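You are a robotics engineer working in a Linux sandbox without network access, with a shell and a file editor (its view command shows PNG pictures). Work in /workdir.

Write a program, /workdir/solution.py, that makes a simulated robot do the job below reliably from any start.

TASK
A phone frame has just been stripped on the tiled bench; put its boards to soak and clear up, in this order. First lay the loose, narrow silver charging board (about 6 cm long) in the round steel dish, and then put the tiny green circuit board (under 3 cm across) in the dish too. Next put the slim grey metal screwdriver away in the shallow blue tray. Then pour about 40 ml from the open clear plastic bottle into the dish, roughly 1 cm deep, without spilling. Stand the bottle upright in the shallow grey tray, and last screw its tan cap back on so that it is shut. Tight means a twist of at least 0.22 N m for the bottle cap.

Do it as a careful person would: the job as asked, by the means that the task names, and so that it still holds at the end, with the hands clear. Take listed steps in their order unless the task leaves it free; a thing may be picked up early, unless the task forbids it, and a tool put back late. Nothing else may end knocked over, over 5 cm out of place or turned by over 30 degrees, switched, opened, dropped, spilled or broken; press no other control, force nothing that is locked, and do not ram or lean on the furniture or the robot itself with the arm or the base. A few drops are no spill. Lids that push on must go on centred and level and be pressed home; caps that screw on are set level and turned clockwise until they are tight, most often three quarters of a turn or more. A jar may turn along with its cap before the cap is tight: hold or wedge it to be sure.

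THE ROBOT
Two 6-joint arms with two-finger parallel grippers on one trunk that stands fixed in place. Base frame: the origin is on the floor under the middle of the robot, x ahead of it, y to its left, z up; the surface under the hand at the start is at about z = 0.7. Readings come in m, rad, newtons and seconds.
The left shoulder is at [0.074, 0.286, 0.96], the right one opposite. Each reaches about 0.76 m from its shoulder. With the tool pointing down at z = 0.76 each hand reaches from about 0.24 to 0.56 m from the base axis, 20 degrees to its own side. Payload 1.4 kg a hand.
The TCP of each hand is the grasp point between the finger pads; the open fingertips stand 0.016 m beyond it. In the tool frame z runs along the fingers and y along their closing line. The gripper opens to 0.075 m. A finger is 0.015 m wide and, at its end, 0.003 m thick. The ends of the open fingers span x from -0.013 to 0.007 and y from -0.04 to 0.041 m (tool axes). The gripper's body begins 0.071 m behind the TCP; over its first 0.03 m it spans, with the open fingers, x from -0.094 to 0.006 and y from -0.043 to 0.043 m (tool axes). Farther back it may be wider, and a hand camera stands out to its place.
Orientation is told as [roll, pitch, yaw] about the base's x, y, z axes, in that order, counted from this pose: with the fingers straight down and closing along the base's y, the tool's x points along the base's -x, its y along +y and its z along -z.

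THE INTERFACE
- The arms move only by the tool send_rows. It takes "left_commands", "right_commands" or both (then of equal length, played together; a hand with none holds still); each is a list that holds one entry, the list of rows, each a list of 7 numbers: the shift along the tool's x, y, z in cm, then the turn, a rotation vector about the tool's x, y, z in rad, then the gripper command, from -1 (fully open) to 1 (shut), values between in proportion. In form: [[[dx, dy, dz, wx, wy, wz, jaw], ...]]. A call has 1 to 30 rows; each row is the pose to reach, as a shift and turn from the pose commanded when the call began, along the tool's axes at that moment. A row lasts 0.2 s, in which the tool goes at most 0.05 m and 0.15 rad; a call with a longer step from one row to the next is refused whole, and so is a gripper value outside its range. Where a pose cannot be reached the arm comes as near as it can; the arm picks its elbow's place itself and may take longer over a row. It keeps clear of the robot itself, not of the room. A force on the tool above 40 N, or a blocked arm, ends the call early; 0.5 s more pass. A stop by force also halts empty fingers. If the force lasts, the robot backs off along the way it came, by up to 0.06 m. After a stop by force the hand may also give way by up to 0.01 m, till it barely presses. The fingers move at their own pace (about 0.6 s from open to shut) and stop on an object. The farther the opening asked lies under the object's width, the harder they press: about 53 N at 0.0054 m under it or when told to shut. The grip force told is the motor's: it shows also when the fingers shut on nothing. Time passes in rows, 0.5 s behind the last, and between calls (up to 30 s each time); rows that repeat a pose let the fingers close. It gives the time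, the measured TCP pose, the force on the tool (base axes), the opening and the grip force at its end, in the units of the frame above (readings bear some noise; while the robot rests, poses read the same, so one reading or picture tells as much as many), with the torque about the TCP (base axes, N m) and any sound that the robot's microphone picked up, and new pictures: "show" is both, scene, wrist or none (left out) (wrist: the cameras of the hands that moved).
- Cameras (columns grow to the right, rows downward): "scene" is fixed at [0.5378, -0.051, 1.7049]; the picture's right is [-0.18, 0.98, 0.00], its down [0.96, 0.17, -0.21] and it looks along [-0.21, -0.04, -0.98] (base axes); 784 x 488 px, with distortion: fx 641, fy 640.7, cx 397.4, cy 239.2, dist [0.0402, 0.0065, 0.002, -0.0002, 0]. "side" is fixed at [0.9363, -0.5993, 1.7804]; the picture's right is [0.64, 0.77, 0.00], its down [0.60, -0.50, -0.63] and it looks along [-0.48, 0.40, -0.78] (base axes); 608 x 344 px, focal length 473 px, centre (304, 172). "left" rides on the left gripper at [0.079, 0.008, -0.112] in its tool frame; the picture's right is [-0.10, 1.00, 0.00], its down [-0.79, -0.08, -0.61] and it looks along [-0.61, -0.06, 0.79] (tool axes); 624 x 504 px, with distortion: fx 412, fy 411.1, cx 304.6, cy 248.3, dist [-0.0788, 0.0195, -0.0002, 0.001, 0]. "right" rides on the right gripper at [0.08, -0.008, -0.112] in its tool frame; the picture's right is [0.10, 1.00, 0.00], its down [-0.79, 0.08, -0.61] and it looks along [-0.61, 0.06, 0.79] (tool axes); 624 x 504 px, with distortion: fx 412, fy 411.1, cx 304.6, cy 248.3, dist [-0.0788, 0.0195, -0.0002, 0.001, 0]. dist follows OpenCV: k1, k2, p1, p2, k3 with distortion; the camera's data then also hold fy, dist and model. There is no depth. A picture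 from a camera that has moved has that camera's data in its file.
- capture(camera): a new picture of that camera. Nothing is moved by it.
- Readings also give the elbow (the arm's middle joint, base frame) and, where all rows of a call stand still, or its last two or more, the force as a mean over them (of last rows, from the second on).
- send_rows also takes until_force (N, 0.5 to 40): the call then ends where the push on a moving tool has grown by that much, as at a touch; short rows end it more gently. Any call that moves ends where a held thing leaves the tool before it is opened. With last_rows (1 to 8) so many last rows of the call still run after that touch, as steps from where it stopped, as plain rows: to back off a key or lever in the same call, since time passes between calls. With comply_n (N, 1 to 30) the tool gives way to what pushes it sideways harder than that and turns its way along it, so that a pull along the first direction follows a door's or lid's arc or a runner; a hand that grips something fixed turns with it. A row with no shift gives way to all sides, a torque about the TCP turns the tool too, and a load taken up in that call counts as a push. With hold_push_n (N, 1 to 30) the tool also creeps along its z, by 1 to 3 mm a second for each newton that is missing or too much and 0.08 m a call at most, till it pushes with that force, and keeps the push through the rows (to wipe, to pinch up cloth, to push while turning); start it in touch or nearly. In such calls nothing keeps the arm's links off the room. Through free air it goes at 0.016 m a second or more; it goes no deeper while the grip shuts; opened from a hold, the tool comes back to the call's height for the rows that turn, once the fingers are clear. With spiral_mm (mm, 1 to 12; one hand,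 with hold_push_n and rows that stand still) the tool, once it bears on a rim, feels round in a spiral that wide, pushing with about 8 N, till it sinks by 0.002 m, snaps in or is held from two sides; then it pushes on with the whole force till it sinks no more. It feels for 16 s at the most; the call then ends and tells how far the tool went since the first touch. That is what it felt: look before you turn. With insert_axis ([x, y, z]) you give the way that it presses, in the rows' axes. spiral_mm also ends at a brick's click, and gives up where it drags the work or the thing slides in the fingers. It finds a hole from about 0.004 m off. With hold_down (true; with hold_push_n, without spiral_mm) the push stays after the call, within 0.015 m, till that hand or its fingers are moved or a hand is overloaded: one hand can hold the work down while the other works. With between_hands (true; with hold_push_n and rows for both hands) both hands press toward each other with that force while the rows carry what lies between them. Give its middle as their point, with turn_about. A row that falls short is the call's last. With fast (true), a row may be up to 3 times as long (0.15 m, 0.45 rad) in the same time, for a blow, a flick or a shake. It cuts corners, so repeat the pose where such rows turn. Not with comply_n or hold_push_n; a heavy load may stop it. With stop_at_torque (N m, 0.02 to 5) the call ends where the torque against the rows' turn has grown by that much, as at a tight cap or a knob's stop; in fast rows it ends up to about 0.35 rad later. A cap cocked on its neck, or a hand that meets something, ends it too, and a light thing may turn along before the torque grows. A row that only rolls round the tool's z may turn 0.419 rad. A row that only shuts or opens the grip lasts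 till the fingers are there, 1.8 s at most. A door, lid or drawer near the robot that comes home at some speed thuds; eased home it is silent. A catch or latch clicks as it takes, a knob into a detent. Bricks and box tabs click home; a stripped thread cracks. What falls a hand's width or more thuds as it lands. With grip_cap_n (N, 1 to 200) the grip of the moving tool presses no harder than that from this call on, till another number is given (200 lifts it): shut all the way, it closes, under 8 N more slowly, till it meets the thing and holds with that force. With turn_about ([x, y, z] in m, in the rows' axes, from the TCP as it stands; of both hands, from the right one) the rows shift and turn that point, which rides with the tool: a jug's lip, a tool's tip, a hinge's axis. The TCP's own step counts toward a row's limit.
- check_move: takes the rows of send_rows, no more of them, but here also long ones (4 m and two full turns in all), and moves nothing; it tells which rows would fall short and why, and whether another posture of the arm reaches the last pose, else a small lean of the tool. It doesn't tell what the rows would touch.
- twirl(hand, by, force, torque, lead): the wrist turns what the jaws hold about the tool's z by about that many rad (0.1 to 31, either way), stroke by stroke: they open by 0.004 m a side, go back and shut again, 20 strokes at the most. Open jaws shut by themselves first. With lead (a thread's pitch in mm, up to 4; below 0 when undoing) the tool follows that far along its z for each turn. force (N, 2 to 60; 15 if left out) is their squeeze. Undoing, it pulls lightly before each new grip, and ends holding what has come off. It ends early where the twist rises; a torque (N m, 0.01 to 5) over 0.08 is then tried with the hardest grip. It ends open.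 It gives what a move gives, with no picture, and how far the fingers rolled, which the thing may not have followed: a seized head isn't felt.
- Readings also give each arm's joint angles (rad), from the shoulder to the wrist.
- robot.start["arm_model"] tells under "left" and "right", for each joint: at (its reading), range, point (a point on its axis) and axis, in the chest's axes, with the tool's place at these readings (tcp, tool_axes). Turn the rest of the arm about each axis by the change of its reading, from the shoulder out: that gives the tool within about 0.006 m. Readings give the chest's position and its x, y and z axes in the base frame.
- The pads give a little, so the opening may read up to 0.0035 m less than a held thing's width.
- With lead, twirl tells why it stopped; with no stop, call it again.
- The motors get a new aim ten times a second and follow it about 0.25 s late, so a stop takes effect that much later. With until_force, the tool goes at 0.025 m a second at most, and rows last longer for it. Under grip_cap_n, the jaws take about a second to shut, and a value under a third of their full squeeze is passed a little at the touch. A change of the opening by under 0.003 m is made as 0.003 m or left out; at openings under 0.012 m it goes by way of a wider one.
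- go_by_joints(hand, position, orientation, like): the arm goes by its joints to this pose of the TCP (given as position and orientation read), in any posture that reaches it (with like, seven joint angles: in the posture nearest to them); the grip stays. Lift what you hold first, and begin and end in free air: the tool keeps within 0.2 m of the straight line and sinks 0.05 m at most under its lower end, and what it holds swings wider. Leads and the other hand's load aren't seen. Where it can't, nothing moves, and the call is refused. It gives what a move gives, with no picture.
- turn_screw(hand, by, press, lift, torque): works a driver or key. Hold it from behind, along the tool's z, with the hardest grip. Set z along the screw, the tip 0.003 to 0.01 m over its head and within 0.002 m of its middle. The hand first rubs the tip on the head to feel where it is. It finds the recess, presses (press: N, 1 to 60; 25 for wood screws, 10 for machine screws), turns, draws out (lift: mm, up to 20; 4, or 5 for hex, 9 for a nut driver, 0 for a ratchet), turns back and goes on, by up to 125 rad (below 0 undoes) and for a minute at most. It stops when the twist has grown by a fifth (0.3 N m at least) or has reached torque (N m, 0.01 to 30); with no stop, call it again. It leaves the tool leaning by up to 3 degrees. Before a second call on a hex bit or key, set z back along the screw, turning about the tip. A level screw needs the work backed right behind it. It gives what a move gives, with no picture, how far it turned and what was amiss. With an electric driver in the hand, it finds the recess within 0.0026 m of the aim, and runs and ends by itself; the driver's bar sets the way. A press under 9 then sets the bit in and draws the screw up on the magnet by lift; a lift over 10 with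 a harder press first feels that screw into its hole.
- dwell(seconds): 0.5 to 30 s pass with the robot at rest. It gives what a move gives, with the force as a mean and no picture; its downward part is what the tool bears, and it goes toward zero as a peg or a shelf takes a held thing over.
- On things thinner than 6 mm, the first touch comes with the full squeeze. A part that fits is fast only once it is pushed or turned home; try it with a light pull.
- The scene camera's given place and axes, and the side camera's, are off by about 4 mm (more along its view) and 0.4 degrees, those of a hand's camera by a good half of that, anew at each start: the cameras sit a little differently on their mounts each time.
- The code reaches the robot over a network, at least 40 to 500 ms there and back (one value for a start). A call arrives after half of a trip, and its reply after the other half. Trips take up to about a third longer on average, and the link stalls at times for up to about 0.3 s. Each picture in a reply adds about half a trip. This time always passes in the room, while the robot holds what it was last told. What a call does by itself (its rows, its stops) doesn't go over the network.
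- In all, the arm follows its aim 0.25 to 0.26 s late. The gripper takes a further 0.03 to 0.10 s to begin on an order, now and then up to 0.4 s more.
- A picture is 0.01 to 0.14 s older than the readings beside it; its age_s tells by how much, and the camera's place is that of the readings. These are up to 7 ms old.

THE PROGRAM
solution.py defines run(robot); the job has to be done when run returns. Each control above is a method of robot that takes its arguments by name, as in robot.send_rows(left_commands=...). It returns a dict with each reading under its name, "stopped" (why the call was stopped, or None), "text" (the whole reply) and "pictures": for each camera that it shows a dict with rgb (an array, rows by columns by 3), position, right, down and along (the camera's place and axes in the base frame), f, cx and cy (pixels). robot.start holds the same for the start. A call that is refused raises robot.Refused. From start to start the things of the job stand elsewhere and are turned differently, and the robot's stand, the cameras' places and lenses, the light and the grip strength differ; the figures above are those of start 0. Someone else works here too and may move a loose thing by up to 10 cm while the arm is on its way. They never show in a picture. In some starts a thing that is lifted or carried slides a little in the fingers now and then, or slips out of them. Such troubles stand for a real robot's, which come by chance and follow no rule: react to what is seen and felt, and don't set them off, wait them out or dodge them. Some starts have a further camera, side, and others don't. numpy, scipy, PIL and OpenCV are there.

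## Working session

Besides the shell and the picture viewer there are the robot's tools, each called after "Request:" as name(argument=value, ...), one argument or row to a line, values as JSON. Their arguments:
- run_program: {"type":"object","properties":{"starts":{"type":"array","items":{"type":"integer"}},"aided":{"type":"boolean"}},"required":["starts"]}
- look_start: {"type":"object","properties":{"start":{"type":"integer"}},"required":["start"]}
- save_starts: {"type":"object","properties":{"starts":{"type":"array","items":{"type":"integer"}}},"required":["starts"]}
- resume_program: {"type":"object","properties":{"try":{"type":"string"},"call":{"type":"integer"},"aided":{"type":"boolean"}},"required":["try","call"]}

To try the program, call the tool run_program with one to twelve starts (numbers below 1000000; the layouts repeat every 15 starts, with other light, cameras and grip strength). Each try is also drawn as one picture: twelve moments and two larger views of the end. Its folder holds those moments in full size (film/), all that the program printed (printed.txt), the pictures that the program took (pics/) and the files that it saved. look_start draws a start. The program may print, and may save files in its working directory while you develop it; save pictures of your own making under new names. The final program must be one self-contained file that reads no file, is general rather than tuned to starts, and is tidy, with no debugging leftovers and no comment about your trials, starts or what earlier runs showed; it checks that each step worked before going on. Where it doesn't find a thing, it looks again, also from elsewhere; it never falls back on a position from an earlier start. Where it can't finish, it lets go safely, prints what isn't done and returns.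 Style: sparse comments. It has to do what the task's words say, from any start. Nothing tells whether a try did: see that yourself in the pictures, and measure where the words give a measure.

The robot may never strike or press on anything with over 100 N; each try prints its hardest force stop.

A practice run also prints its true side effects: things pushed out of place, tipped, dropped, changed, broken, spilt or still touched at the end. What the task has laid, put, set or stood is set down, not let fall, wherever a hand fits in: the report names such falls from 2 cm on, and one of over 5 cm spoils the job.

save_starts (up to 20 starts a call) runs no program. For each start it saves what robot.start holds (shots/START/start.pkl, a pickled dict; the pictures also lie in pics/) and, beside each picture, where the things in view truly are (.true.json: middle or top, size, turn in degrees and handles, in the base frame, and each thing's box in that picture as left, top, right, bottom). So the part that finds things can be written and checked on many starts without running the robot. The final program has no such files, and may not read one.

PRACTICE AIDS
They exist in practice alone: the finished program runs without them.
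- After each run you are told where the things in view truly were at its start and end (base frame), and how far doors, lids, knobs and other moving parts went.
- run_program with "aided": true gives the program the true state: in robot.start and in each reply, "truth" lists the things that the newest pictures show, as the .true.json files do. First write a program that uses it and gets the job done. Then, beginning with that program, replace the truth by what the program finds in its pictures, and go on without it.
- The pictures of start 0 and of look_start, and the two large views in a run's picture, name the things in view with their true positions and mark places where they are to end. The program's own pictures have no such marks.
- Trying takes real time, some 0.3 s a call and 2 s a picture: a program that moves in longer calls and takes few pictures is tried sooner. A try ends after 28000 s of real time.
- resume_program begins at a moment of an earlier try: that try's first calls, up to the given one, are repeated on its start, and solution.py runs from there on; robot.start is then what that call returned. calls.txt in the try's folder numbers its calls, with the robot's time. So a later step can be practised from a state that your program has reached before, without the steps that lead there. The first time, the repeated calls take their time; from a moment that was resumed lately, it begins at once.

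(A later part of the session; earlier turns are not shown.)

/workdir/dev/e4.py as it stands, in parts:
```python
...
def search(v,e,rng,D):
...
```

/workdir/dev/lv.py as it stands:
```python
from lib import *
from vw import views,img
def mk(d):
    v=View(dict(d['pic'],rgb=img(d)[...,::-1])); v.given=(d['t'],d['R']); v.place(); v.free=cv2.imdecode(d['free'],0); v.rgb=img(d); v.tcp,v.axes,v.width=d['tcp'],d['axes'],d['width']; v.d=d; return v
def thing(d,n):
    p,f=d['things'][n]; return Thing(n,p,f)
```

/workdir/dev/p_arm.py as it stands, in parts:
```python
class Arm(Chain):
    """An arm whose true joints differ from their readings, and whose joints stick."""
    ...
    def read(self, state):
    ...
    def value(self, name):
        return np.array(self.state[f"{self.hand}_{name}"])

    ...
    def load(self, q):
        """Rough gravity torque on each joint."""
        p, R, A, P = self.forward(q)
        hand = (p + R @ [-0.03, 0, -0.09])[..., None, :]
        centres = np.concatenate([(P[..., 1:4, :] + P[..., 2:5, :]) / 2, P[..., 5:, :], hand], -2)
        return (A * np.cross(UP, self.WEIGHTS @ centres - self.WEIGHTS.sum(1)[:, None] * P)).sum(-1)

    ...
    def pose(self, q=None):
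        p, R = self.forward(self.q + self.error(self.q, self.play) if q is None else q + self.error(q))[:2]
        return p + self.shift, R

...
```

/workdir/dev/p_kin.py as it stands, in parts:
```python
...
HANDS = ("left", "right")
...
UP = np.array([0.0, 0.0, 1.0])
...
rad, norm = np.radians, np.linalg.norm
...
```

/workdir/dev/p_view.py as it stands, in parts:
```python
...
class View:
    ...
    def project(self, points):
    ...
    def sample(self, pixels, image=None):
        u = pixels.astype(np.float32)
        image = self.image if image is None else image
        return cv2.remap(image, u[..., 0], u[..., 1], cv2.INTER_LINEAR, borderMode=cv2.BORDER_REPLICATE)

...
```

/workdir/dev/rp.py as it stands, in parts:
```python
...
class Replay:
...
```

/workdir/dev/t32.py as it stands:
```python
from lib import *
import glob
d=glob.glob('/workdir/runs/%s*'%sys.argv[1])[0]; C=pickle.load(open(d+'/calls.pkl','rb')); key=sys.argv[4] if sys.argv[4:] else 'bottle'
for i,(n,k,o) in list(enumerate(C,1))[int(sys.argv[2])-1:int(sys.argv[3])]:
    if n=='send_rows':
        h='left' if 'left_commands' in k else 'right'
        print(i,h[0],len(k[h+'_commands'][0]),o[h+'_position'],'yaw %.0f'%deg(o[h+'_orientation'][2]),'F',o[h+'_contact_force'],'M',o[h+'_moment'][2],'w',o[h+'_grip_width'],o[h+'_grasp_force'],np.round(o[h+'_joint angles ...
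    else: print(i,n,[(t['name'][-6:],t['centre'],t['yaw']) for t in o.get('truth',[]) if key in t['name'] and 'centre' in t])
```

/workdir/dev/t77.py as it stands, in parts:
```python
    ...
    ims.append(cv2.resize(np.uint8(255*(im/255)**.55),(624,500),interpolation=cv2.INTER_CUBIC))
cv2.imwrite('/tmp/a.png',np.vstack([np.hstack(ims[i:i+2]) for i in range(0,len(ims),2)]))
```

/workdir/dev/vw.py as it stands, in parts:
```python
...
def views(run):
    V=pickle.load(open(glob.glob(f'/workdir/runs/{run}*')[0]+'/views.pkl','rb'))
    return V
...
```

View /workdir/runs/059_start1007/film.png

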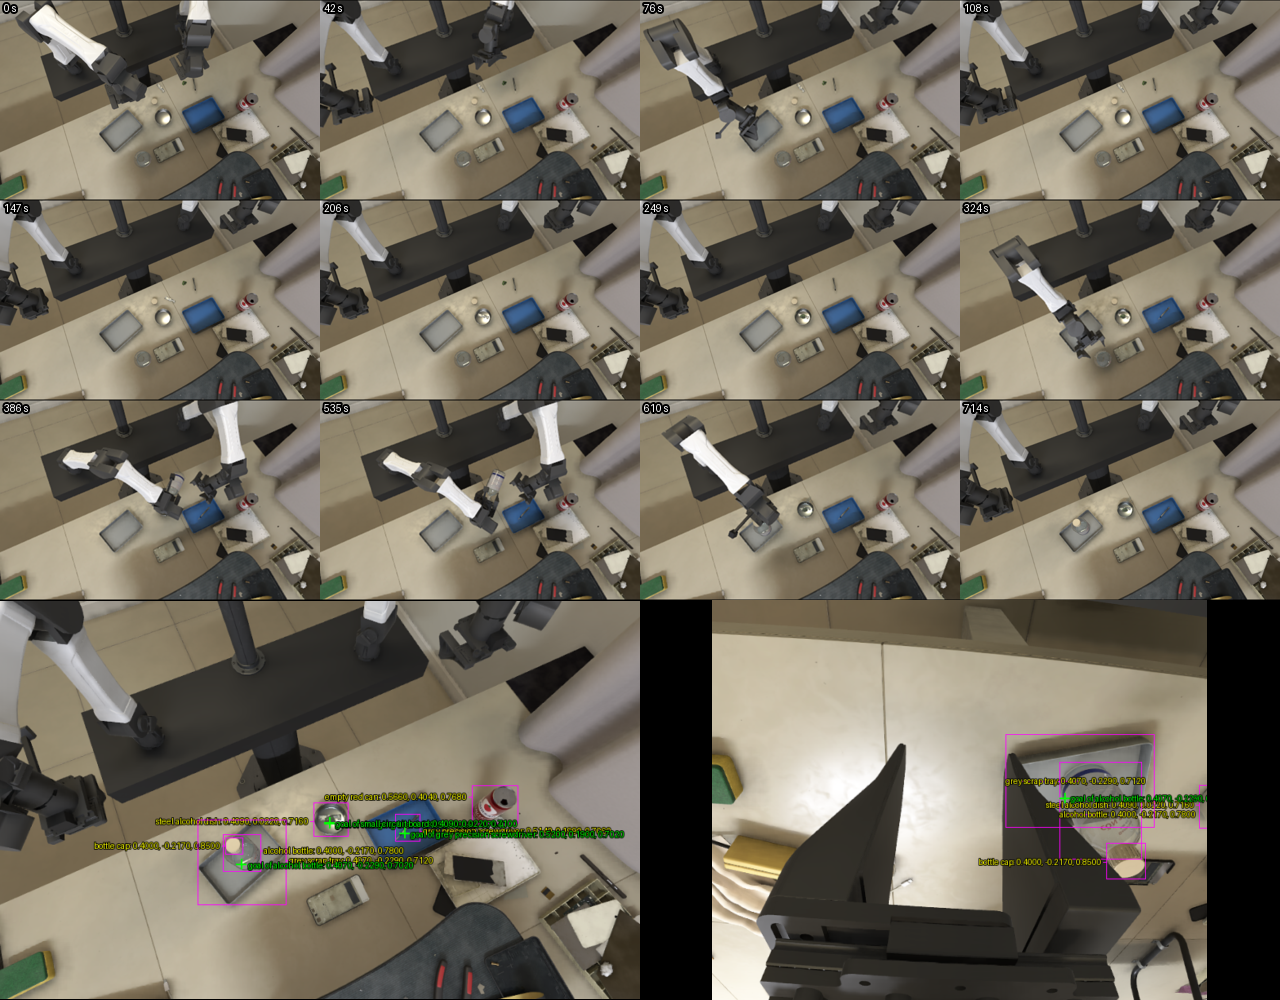

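```bash
cd /workdir/runs/059_start1007; cat printed.txt; ls pics | grep png | tr '\n' ' ' | cut -c1-1500; ls film; cat > /workdir/dev/pv.py <<'E'
import sys,glob,cv2,numpy as np
d=glob.glob('/workdir/runs/%s*'%sys.argv[1])[0]; ims=[]
for a in sys.argv[2:]:
    for f in sorted(glob.glob(d+'/pics/%s*.png'%a))[:1]:
        im=cv2.imread(f); im=cv2.resize(im,(520,int(520*im.shape[0]/im.shape[1]))); c=np.zeros((420,520,3),np.uint8); c[:im.shape[0]]=im[:420]; cv2.putText(c,f.split('/')[-1],(5,20),0,.6,(0,255,255),2); ims.append(c)
while len(ims)%3: ims.append(ims[0]*0)
cv2.imwrite('/tmp/a.png',np.vstack([np.hstack(ims[i:i+3]) for i in range(0,len(ims),3)]))
E
```

```text
Trying again: the right arm was stopped: stopped in row 12 (right hand): the held thing left the tool; the commanded pose is now the measured one.
Trying again: the dish is not under the bottle.
Poured about 40 ml.
000_left.png 000_right.png 000_scene.png 000_side.png 004_scene.png 007_left.png 010_left.png 013_left.png 015_left.png 018_left.png 020_left.png 023_left.png 026_left.png 030_right.png 033_right.png 036_right.png 038_right.png 041_right.png 044_right.png 046_right.png 049_right.png 052_scene.png 055_right.png 067_scene.png 070_left.png 081_left.png 091_scene.png 092_scene.png 095_left.png 103_left.png 112_scene.png 113_scene.png 115_left.png 124_left.png 131_scene.png 132_scene.png 135_right.png 138_right.png 153_left.png 159_scene.png 163_left.png 166_left.png 172_left.png 178_left.png 183_left.png 189_left.png 195_left.png 200_left.png 206_left.png 211_left.png 214_left.png 219_left.png 221_left.png 227_left.png 229_left.png 234_scene.png 243_right.png 245_scene.png 247_right.png 257_right.png 259_right.png 262_right.png 278_right.png 287_left.png 290_left.png 312_right.png 
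00_0s.png
01_42s.png
02_76s.png
03_108s.png
04_147s.png
05_206s.png
06_249s.png
07_324s.png
08_386s.png
09_535s.png
10_610s.png
11_714s.png
```

```bash
cd /workdir/dev; python pv.py 059_start1007 055 132 138 153 159 163; sed -n 36,60p ../runs/059_start1007/calls.txt | tr '\n' ';'
```

```text
36 102.8 s capture;37 108.2 s send_rows;38 108.3 s capture;39 124.9 s send_rows;40 125.0 s capture;41 127.1 s send_rows;42 128.1 s send_rows;43 130.0 s send_rows;44 131.6 s send_rows;45 134.2 s send_rows;46 136.5 s send_rows;47 139.9 s send_rows;48 141.4 s send_rows;49 146.4 s send_rows;50 146.5 s capture;51 163.3 s send_rows;52 163.4 s capture;53 165.6 s send_rows;54 166.6 s send_rows;55 167.7 s send_rows;56 168.7 s send_rows;57 170.5 s send_rows;58 172.2 s send_rows;59 174.8 s send_rows;60 177.1 s send_rows;
```

View /tmp/a.png

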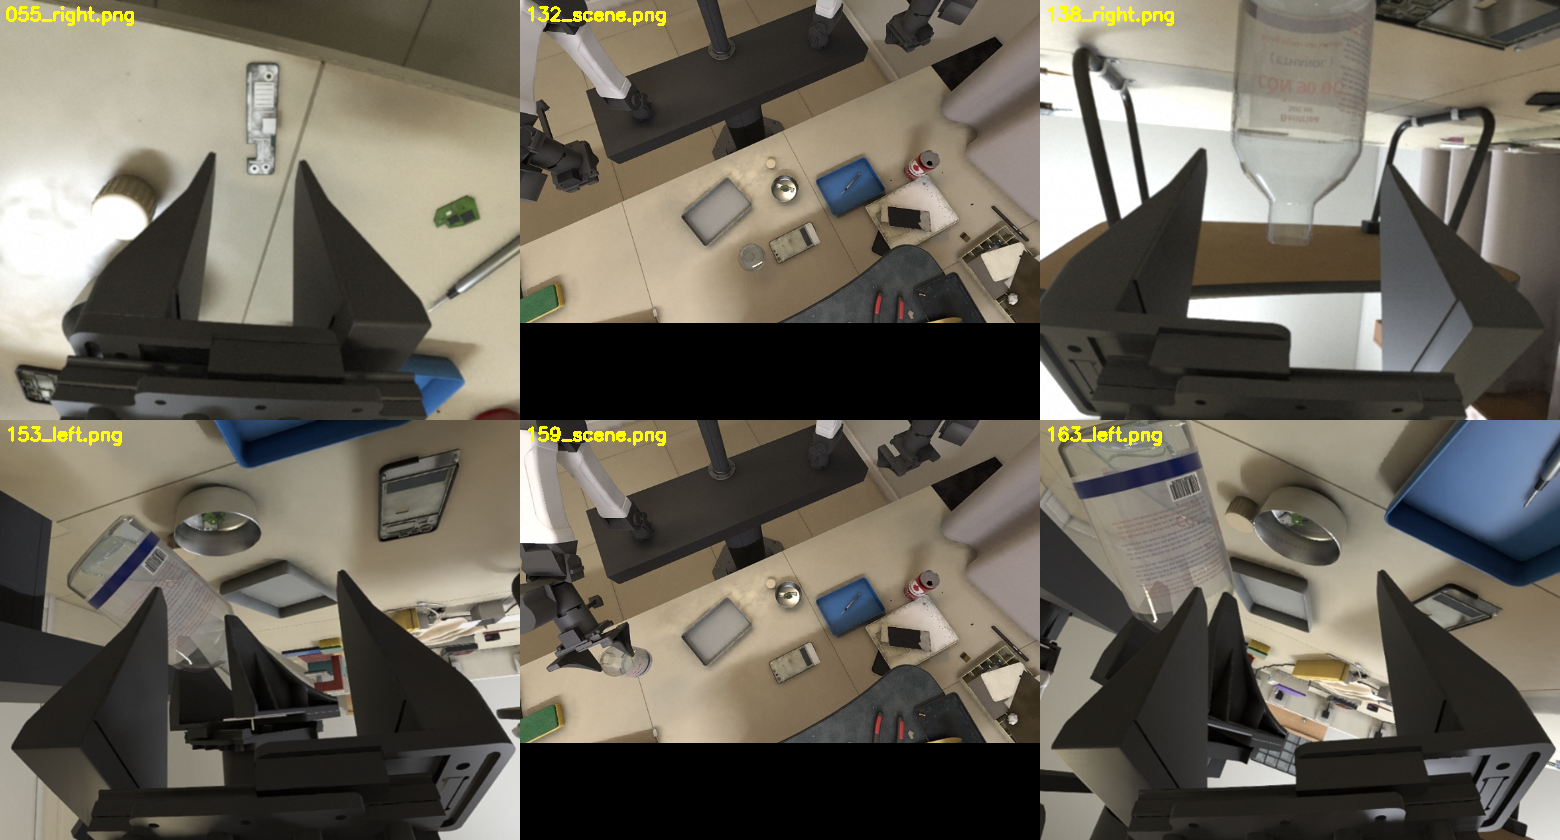

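```bash
cd /workdir/runs/059_start1007/pics; python - <<'E'
import cv2,numpy as np
a=[cv2.rotate(cv2.imread(f),cv2.ROTATE_180) for f in ('153_left.png','163_left.png','229_left.png')]
s=cv2.resize(cv2.imread('159_scene.png')[150:402,0:312],None,fx=2,fy=2)
cv2.imwrite('/tmp/a.png',np.vstack([np.hstack(a[:2]),np.hstack([a[2],s])]))
E
```

```text
(no output)
```

View /tmp/a.png

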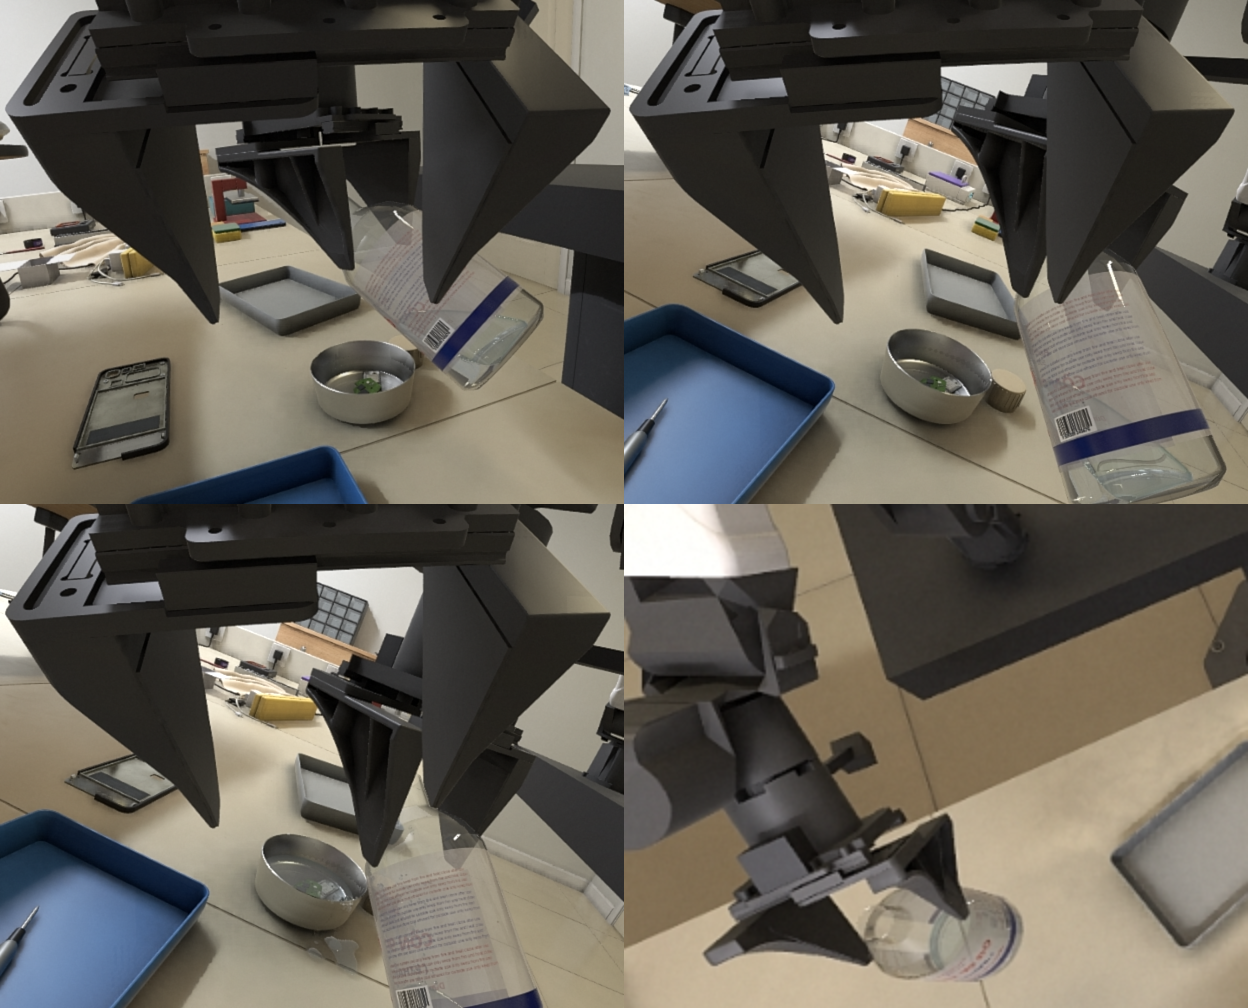

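```bash
cd /workdir/runs; cat > ../dev/pw.py <<'E'
import sys,glob,cv2,numpy as np,os
ims=[]
for d in sorted(glob.glob('/workdir/runs/%s*'%sys.argv[1])):
    F=sorted(glob.glob(d+'/pics/*.png'))[4:]; n=[f.split('_')[-1] for f in F]
    best=(0,0,0); i=0
    while i<len(F):
        j=i
        while j<len(F) and n[j]==n[i]: j+=1
        if i>25 and j-i>best[0]: best=(j-i,i,j)
        i=j
    f=F[best[2]-1]; im=cv2.rotate(cv2.imread(f),cv2.ROTATE_180)[60:,40:-40]; cv2.putText(im,d[-9:]+' '+os.path.basename(f),(5,20),0,.6,(0,255,255),2); ims.append(im)
while len(ims)%3: ims.append(ims[0]*0)
cv2.imwrite('/tmp/a.png',np.vstack([np.hstack(ims[i:i+3]) for i in range(0,len(ims),3)]))
E
python ../dev/pw.py 059
```

```text
(no output)
```

View /tmp/a.png

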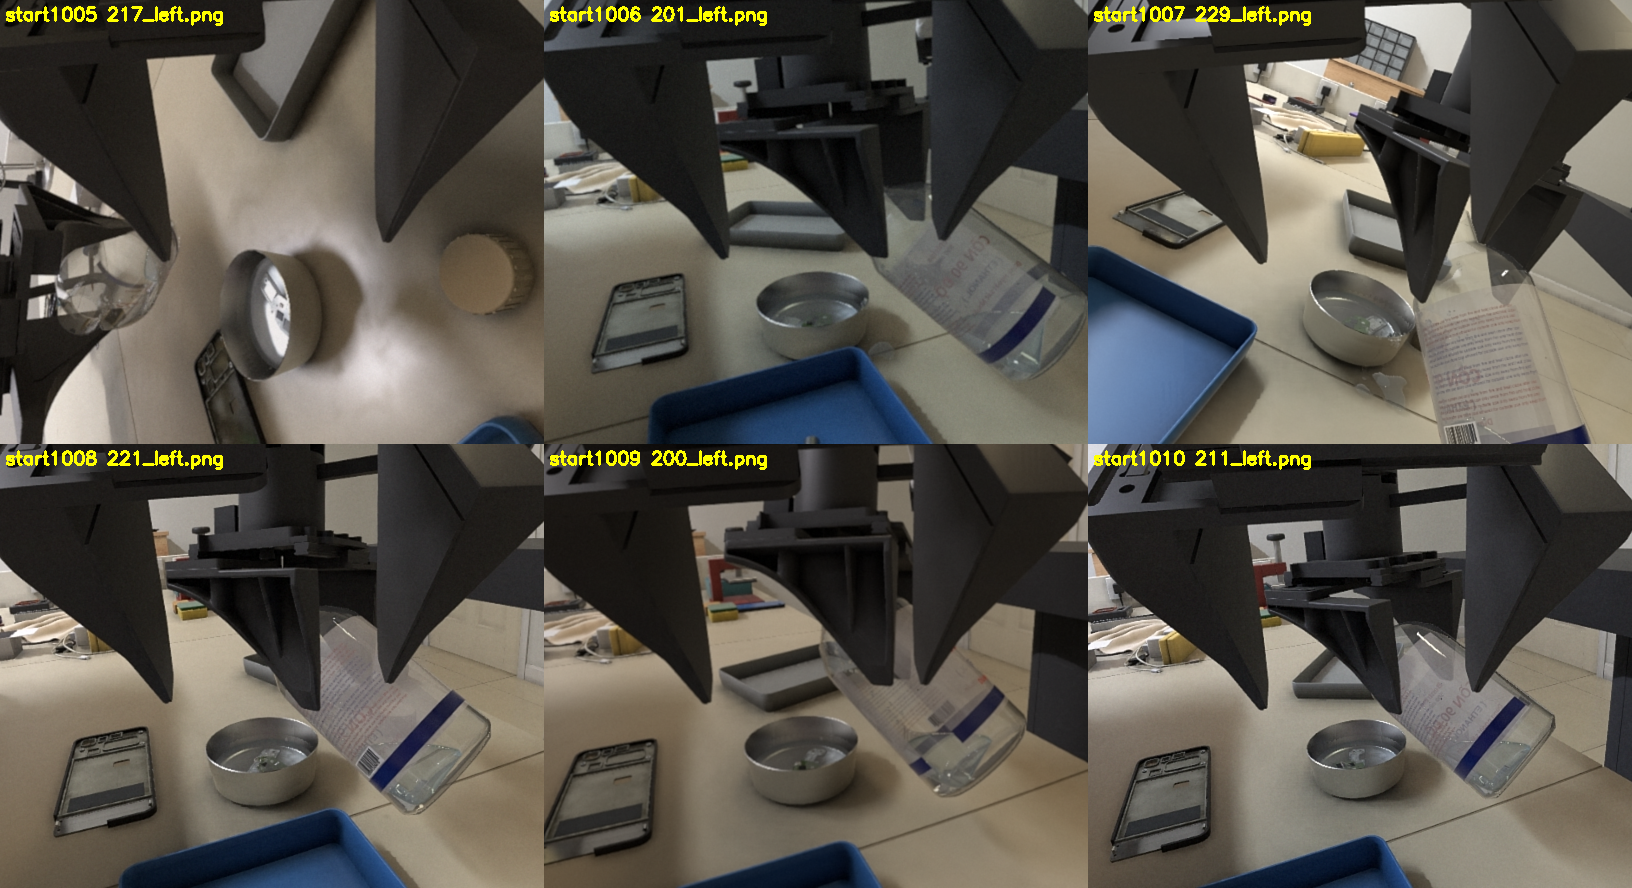

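```bash
cd /workdir/runs; for d in 05[25678]*; do echo $d $(grep "held bottle" $d/notes.txt | sed 's/held bottle//; s/ *\[[0-9]* [0-9]*s\]//' | sed -n '1p;3p;$p' | tr '\n' ';'); done; python ../dev/pw.py 058
```

```text
052_start242 [ 6. 5. -5.] tilt 59 vs 59; [ 4. 7. -4.] tilt 54 vs 60;
052_start248 [-1. 8. -4.] tilt 59 vs 60; [-1. 8. -4.] tilt 59 vs 60;
052_start250 [ 1. 3. -6.] tilt 59 vs 59; [ 1. 3. -6.] tilt 59 vs 59;
052_start251 [-0. 1. -5.] tilt 59 vs 60; [-0. 1. -5.] tilt 59 vs 60;
055_start240
055_start241
055_start243
055_start245
055_start246
055_start278
056_start247
056_start249
056_start252
056_start253
056_start254
056_start259
057_start247
057_start257
057_start262
057_start266
058_start247
058_start263
058_start267
058_start272
```

```bash
cd /workdir/dev; cat > t82.py <<'E'
from rp import *
import re
for d in sorted(glob.glob('/workdir/runs/%s*'%sys.argv[1])):
    if not os.path.exists(d+'/calls.pkl'): continue
    r=Replay(os.path.basename(d)); A={h:Arm(r,h) for h in HANDS}
    m=re.search(r'calib \[(.*?)\] \[(.*?)\]',open(d+'/notes.txt').read())
    for h,g in zip(HANDS,m.groups()): A[h].offset[:]=rad(np.array(g.split(),float))
    I=[(i,'left' if 'left_commands' in k else 'right') for i,(n,k,o) in enumerate(r.C) if n=='send_rows' and k.get('grip_cap_n')==200 and .06<o[('left' if 'left_commands' in k else 'right')+'_grip_width']<.072]
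    if not I: continue
    i,h=I[0]; a=A[h]; a.read(r.C[i][2]); p,R=a.pose(); w0=a.width; f0=a.value('grasp_force')
    c0=np.array([t for n in sorted(r.V) if n<=i for t in [r.V[n]['truth'].get('alcohol bottle')] if t][-1]['centre'])
    loc=(c0-p)@R; ax=R.T@UP; out=[]; ws=[]
    for j in range(i+1,len(r.C)):
        n,k,o=r.C[j]
        if n=='send_rows' and h+'_commands' in k:
            a.read(o)
            if a.value('grasp_force')<3: break
            ws.append(a.width)
        t=[t for t in o.get('truth') or [] if t['name']=='alcohol bottle']
        if n=='capture' and t:
            t=t[0]; p,R=a.pose(); e=(np.array(t['centre'])-p)@R-loc
            out.append('%s %+d'%(np.int32(np.round(np.array([e@ax,e@np.cross([0,1,0],ax),e[1]])*1e3)),round(t['tilt']-deg(np.arccos(min(1,(R@ax)[2]))))))
    print(d[-12:],h[0],'z%.0f lean%.0f F%.0f w%.1f>%.1f'%((A[h].pose()[0][2]*0+r.C[i][2][h+'_position'][2]-.7)*1e3,deg(np.arccos(-ax[2])),f0,w0*1e3,ws[-1]*1e3),*(out[:1]+out[len(out)//2:][:1]+out[-2:]))
E
python t82.py "05[25678]"
```

```text
052_start242 r z90 lean59 F56 w69.4>68.4 [-1  0  5] +1 [-3  1  3] -6 [-3  0  3] -6 [1 0 5] +3
052_start248 r z82 lean58 F55 w69.2>69.0 [0 0 1] +0 [-8  1 -3] +0 [-7  1 -2] +0 [-1  5 -4] +0
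052_start250 r z92 lean66 F54 w67.9>67.6 [-1  0  1] +0 [-3  5 -4] +0 [-2  4 -4] +0 [0 0 1] +0
052_start251 r z91 lean57 F51 w69.6>69.4 [ 0  0 -1] +0 [-2  0 -1] +0 [-2  0 -2] +0 [ 0 -3 -3] +0
055_start240 r z94 lean58 F53 w67.5>67.5 [0 0 2] +0 [-4 -1  7] +1 [-4  0  8] +0 [ 0 -2  3] +1
055_start241 r z95 lean57 F58 w69.3>67.0 [0 0 3] +0 [ 0 -7  8] -2 [ 0 -7  7] -2 [  0 -13   2] +5
055_start243 r z81 lean58 F50 w68.5>68.2 [ 0  0 -1] +0 [-5 -2 -3] +0 [-5 -2 -4] +0 [ 0  3 -5] +1
055_start245 r z85 lean58 F59 w67.6>67.2 [ 0  0 -1] +0 [-3 -2 -5] -5 [-3 -2 -5] -5 [ 0  1 -5] +4
055_start246 r z88 lean65 F58 w68.9>68.7 [-1  1  5] +0 [-4 -5 -4] +1 [-4 -6 -4] +1 [-1  0 -2] +0
055_start278 r z82 lean59 F55 w68.9>68.6 [ 0  0 -2] +0 [-7  1 -5] -1 [-7  0 -5] -1 [-2  5 -7] +1
056_start247 l z77 lean58 F49 w69.2>69.2 [0 1 2] +0 [6 2 6] +0 [6 2 6] +0 [6 2 6] +0
056_start249 r z66 lean57 F56 w69.3>69.2 [0 1 3] +0 [-7 -2  0] +0 [-8 -1  1] +0 [-2  5  1] +0
056_start252 r z84 lean58 F53 w68.5>67.4 [1 0 1] +0 [-7  2 -1] -1 [-8  1 -1] -6 [-1  2  0] +3
056_start253 r z96 lean58 F50 w67.7>67.4 [ 0  0 -2] +0 [2 1 0] -1 [3 1 1] -1 [ 0 -4 -4] +0
056_start254 r z86 lean58 F57 w68.9>68.6 [0 0 2] +0 [2 5 3] -1 [3 4 5] -1 [ 4 -3  5] +0
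056_start259 r z79 lean58 F54 w69.0>67.2 [ 0 -1  2] +0 [-11  -6  -4] +0 [-12  -5  -3] -7 [ 0  4 -8] +10
057_start247 l z74 lean57 F50 w69.2>68.9 [0 0 4] +1 [-1  0  3] +1 [-1 -1  4] +1 [-2  0  5] +1
057_start257 r z90 lean58 F57 w69.4>69.1 [-3  1 -1] -1 [-2  2 -2] -1 [-2  1 -2] -1 [ 1  0 -2] +1
057_start262 l z85 lean64 F49 w69.4>67.3 [-3 -3  4] +1 [-3 -3  4] +1 [-3 -8  4] +1 [-3 -8  5] +0
057_start266 r z93 lean57 F52 w69.4>67.1 [-4 -4  5] -1 [-4 -4  4] -1 [-4 -7  4] -2 [-1 -9  0] +0
058_start247 l z80 lean57 F50 w69.2>69.2 [-3 -2  5] +2 [-3 -2  6] +2 [-3 -3  5] +1 [-2 -1  6] +1
058_start263 r z81 lean58 F55 w69.3>68.9 [-4 -1 -3] -1 [-5  0 -4] -1 [-4 -1 -4] +0 [-1  1 -7] +0
058_start267 r z81 lean58 F52 w68.4>67.3 [-26   0  -4] -2 [-26   1  -4] -4 [-26   0  -4] -4 [-20   5  -6] +3
058_start272 r z87 lean58 F57 w69.5>69.3 [-2  3  1] -1 [0 3 0] -1 [-1  3  0] -1 [1 1 1] +0
```

View /tmp/a.png

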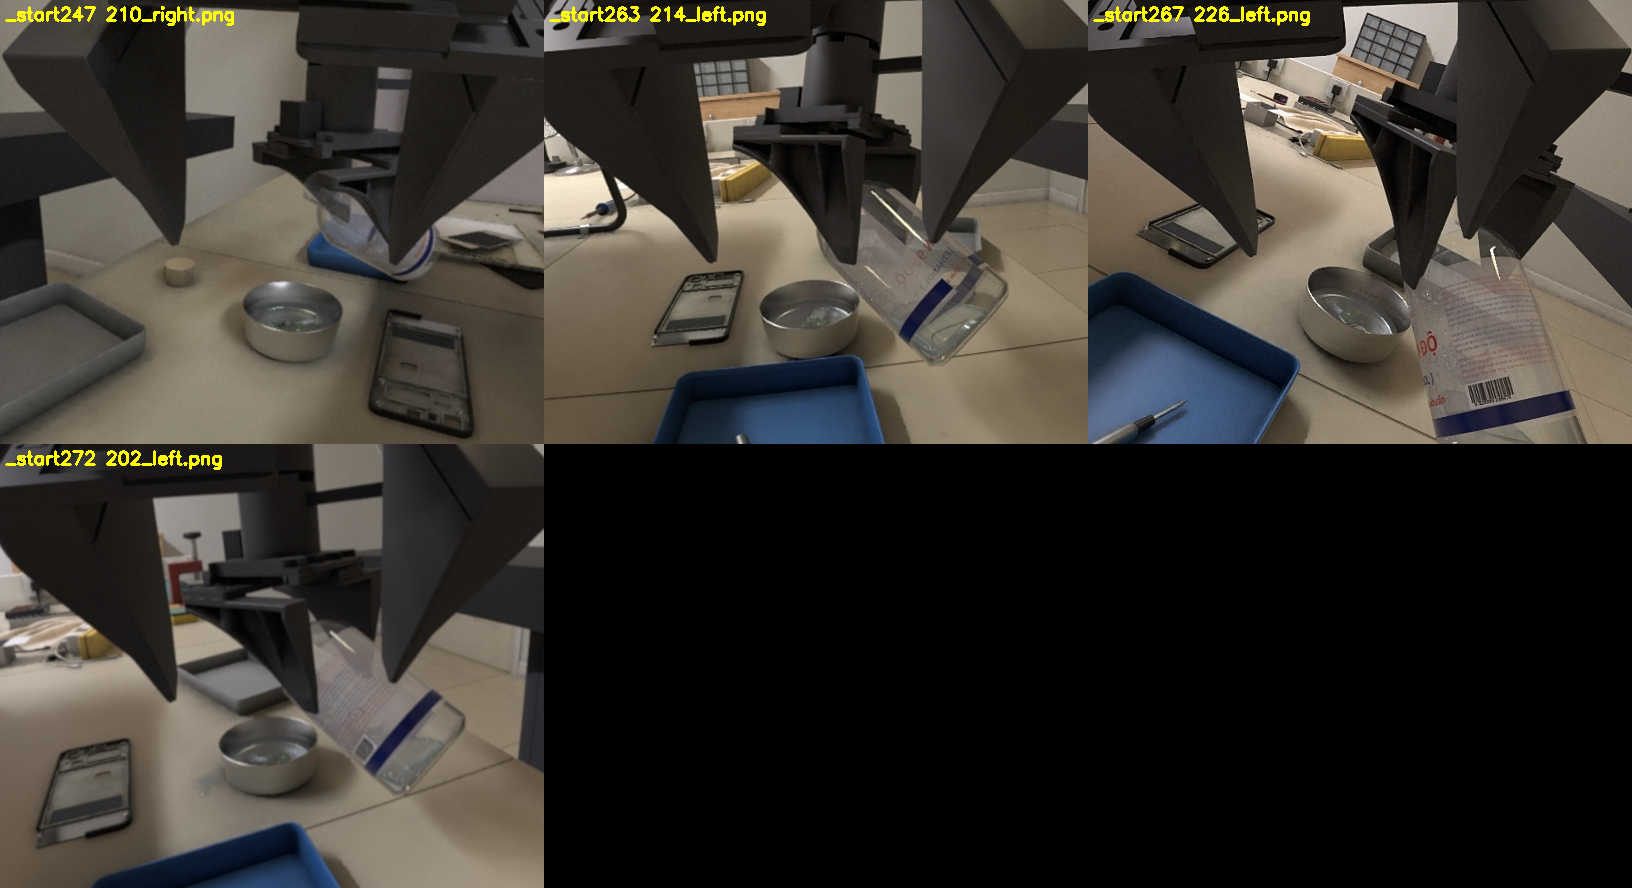

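```bash
cd /workdir/dev; python t32.py 058_start267 119 140 alcohol | cut -c1-200; python - <<'E'
from rp import *
ims=[]
for run in ['052_start242','052_start248','052_start250']:
    r=Replay(run)
    V=[v for n,v in sorted(r.V.items()) if v['tag']!='scene' and v['width'] and .06<v['width']<.072 and 'alcohol bottle' in v['truth'] and v['truth']['alcohol bottle']['tilt']>30]
    print(run,[v['n'] for v in V])
    ims+=[cv2.resize(img(v),None,fx=.8,fy=.8) for v in (V[0],V[-1])]
cv2.imwrite('/tmp/a.png',np.vstack([np.hstack(ims[0::2]),np.hstack(ims[1::2])]))
E
```

```text
119 r 2 [0.4482, -0.2862, 0.8082] yaw 2 F [-2.4, 0.3, 1.1] M 0.01 w 0.075 0.1  
120 r 2 [0.4481, -0.2828, 0.8084] yaw 3 F [2.6, -0.2, -2.5] M 0.01 w 0.075 0.0  
121 r 2 [0.4481, -0.2848, 0.8101] yaw 2 F [1.8, 1.6, -3.1] M -0.02 w 0.075 0.0  
122 r 2 [0.447, -0.285, 0.8088] yaw 2 F [-1.3, 0.0, 1.1] M -0.03 w 0.075 0.0  
123 r 12 [0.4932, -0.2838, 0.7806] yaw 2 F [-2.0, 0.6, 1.9] M 0.04 w 0.075 0.0  
124 r 4 [0.4935, -0.2833, 0.781] yaw 2 F [-2.6, -0.1, 1.0] M 0.04 w 0.0684 52.2  
125 r 5 [0.4921, -0.2837, 0.7927] yaw 2 F [1.1, -0.2, -4.5] M 0.0 w 0.0684 53.0  
126 r 7 [0.4534, -0.2859, 0.8159] yaw 1 F [2.5, -0.5, -3.0] M 0.02 w 0.0675 52.6  
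127 r 29 [0.3478, 0.0574, 0.8495] yaw -50 F [-3.1, -3.6, -2.5] M 0.05 w 0.0675 52.8  
128 l 21 [0.4304, 0.1605, 0.8555] yaw -107 F [-3.6, 0.8, 0.6] M 0.01 w 0.0748 0.0  
129 capture [('l dish', [0.391, 0.01, 0.716], 139.0), ('bottle', [0.332, 0.078, 0.829], 157.0)]
130 l 3 [0.4304, 0.1604, 0.8555] yaw -107 F [-3.8, 1.6, 0.2] M -0.01 w 0.0748 0.0  
131 l 21 [0.2242, 0.4399, 0.9708] yaw 1 F [3.8, 0.4, 1.0] M -0.02 w 0.0748 0.0  
132 r 29 [0.4381, -0.4133, 0.959] yaw -7 F [3.1, -0.7, 0.9] M -0.08 w 0.0675 52.8  
133 r 3 [0.431, -0.4267, 0.962] yaw -3 F [2.7, -0.5, 0.4] M -0.07 w 0.0675 52.3  
134 capture [('l dish', [0.391, 0.01, 0.716], 139.0), ('bottle', [0.431, -0.427, 0.937], -165.0)]
135 r 29 [0.3556, 0.0488, 0.8566] yaw -48 F [-4.8, -4.7, -1.5] M 0.04 w 0.0675 52.8  
136 r 3 [0.3424, 0.062, 0.8498] yaw -50 F [-4.5, -4.2, -1.8] M 0.02 w 0.0675 52.3  
137 l 16 [0.3987, 0.1694, 0.8497] yaw -58 F [-2.6, 0.5, 1.2] M -0.02 w 0.0748 0.1  
138 capture [('l dish', [0.391, 0.01, 0.716], 139.0), ('bottle', [0.327, 0.083, 0.829], 155.0)]
139 check_move [('l dish', [0.391, 0.01, 0.716], 139.0), ('bottle', [0.327, 0.083, 0.829], 155.0)]
140 r 6 [0.3444, 0.0615, 0.8106] yaw -50 F [0.0, -1.0, 0.0] M 0.01 w 0.0675 52.7  
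052_start242 []Traceback (most recent call last):
  File "<stdin>", line 7, in <module>
IndexError: list index out of range
```

View /tmp/a.png

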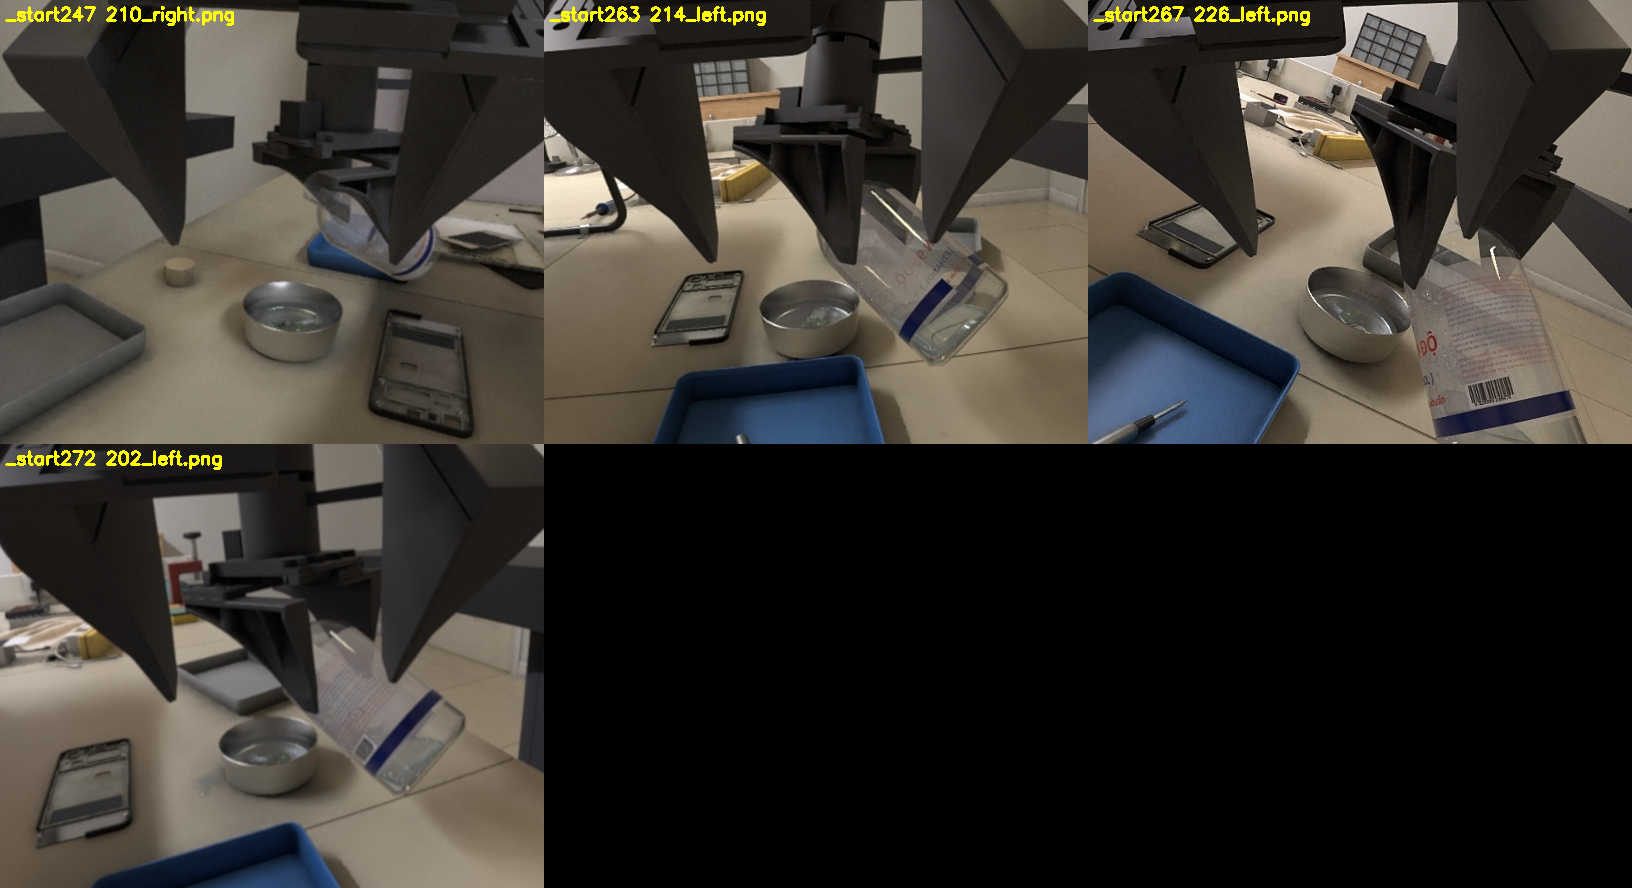

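```bash
cd /workdir/dev; python - <<'E'
from rp import *
ims=[]
for d in sorted(glob.glob('/workdir/runs/0[345]*')):
    if not os.path.exists(d+'/views.pkl'): continue
    V=[v for v in pickle.load(open(d+'/views.pkl','rb')) if v['tag']!='scene' and v.get('width') and .06<v['width']<.072]
    if V:
        print(d[-12:],len(V),end='; ')
        ims.append(V)
sel=ims[-3:]
pics=[cv2.resize(img(v),None,fx=.8,fy=.8) for V in sel for v in (V[0],V[-1])]
cv2.imwrite('/tmp/a.png',np.vstack([np.hstack(pics[0::2]),np.hstack(pics[1::2])]))
E
```

```text
s/031_start2 13; 
```

View /tmp/a.png

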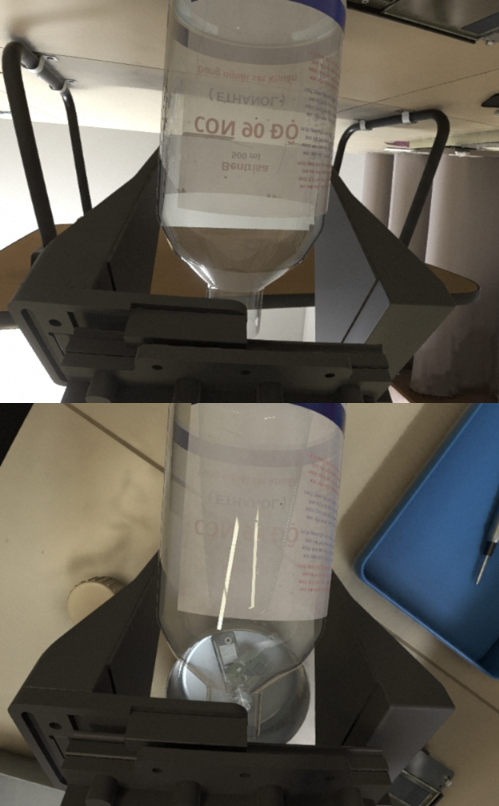

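```bash
cd /workdir/dev; cat > t83.py <<'E'
from rp import *
import re
for run in sys.argv[1:]:
    r=Replay(run); d=r.dir; A={h:Arm(r,h) for h in HANDS}
    m=re.search(r'calib \[(.*?)\] \[(.*?)\]',open(d+'/notes.txt').read())
    for h,g in zip(HANDS,m.groups()): A[h].offset[:]=rad(np.array(g.split(),float))
    I=[(i,'left' if 'left_commands' in k else 'right') for i,(n,k,o) in enumerate(r.C) if n=='send_rows' and k.get('grip_cap_n')==200 and .06<o[('left' if 'left_commands' in k else 'right')+'_grip_width']<.072]
    i,h=I[0]; a=A[h]; a.read(r.C[i][2]); p,R=a.pose(); t0=r.C[i][2]['t']
    c0=np.array([t for n in sorted(r.V) if n<=i for t in [r.V[n]['truth'].get('alcohol bottle')] if t][-1]['centre'])
    loc=(c0-p)@R; ax=R.T@UP; out=[]; w=a.width; last=None
    for j in range(i+1,len(r.C)):
        n,k,o=r.C[j]
        if n=='send_rows' and h+'_commands' in k:
            a.read(o)
            if a.value('grasp_force')<3: break
            if abs(a.width-w)>.00025: w=a.width; out.append('%.0fs w%.1f(t%.0f)'%(o['t']-t0,w*1e3,deg(np.arccos((a.pose()[1]@ax)[2]))))
        t=[t for t in o.get('truth') or [] if t['name']=='alcohol bottle']
        if n=='capture' and t:
            t=t[0]; p,R=a.pose(); e=(np.array(t['centre'])-p)@R-loc
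            v=np.r_[np.array([e@ax,e@np.cross([0,1,0],ax)])*1e3,t['tilt']-deg(np.arccos(min(1,(R@ax)[2])))]
            if last is None or abs(v-last).max()>2.5: last=v; out.append('%.0fs %s(y%.1f)'%(o['t']-t0,np.int32(np.round(v)),R[2,1]))
    print(run[-3:],*out)
E
python t83.py 052_start242 055_start241 055_start245 056_start252 056_start259 057_start262 057_start266 058_start267 055_start240 056_start253; cat > pz.py <<'E'
from rp import *
ims=[]
for d in sorted(glob.glob('/workdir/runs/%s*'%sys.argv[1])):
    r=Replay(os.path.basename(d))
    G=[j+2 for j,(n,k,o) in enumerate(r.C) if n=='dwell' and k['seconds']==1.5]
    if not G: continue
    v=mk(r.V[G[-1]]); c=np.r_[v.d['things']['dish'][0][:2],.7]
    x,y=np.meshgrid(np.arange(-.1,.1,.0008),np.arange(-.1,.1,.0008),indexing='ij')
    im=v.sample(v.project(c+np.dstack([x,y,0*x])),v.rgb); im=np.uint8(np.clip(im*(150/np.median(im)),0,255)); cv2.putText(im,d[-3:],(5,20),0,.6,(0,255,255),2); ims.append(im)
while len(ims)%6: ims.append(ims[0]*0)
cv2.imwrite('/tmp/a.png',np.vstack([np.hstack(ims[i:i+6]) for i in range(0,len(ims),6)]))
E
python pz.py "05[25678]"
```

```text
Traceback (most recent call last):
  File "/workdir/dev/t83.py", line 21, in <module>
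    if last is None or abs(v-last).max()>2.5: last=v; out.append('%.0fs %s(y%.1f)'%(o['t']-t0,np.int32(np.round(v)),R[2,1]))
                                                                                    ~^^^^^
KeyError: 't'
```

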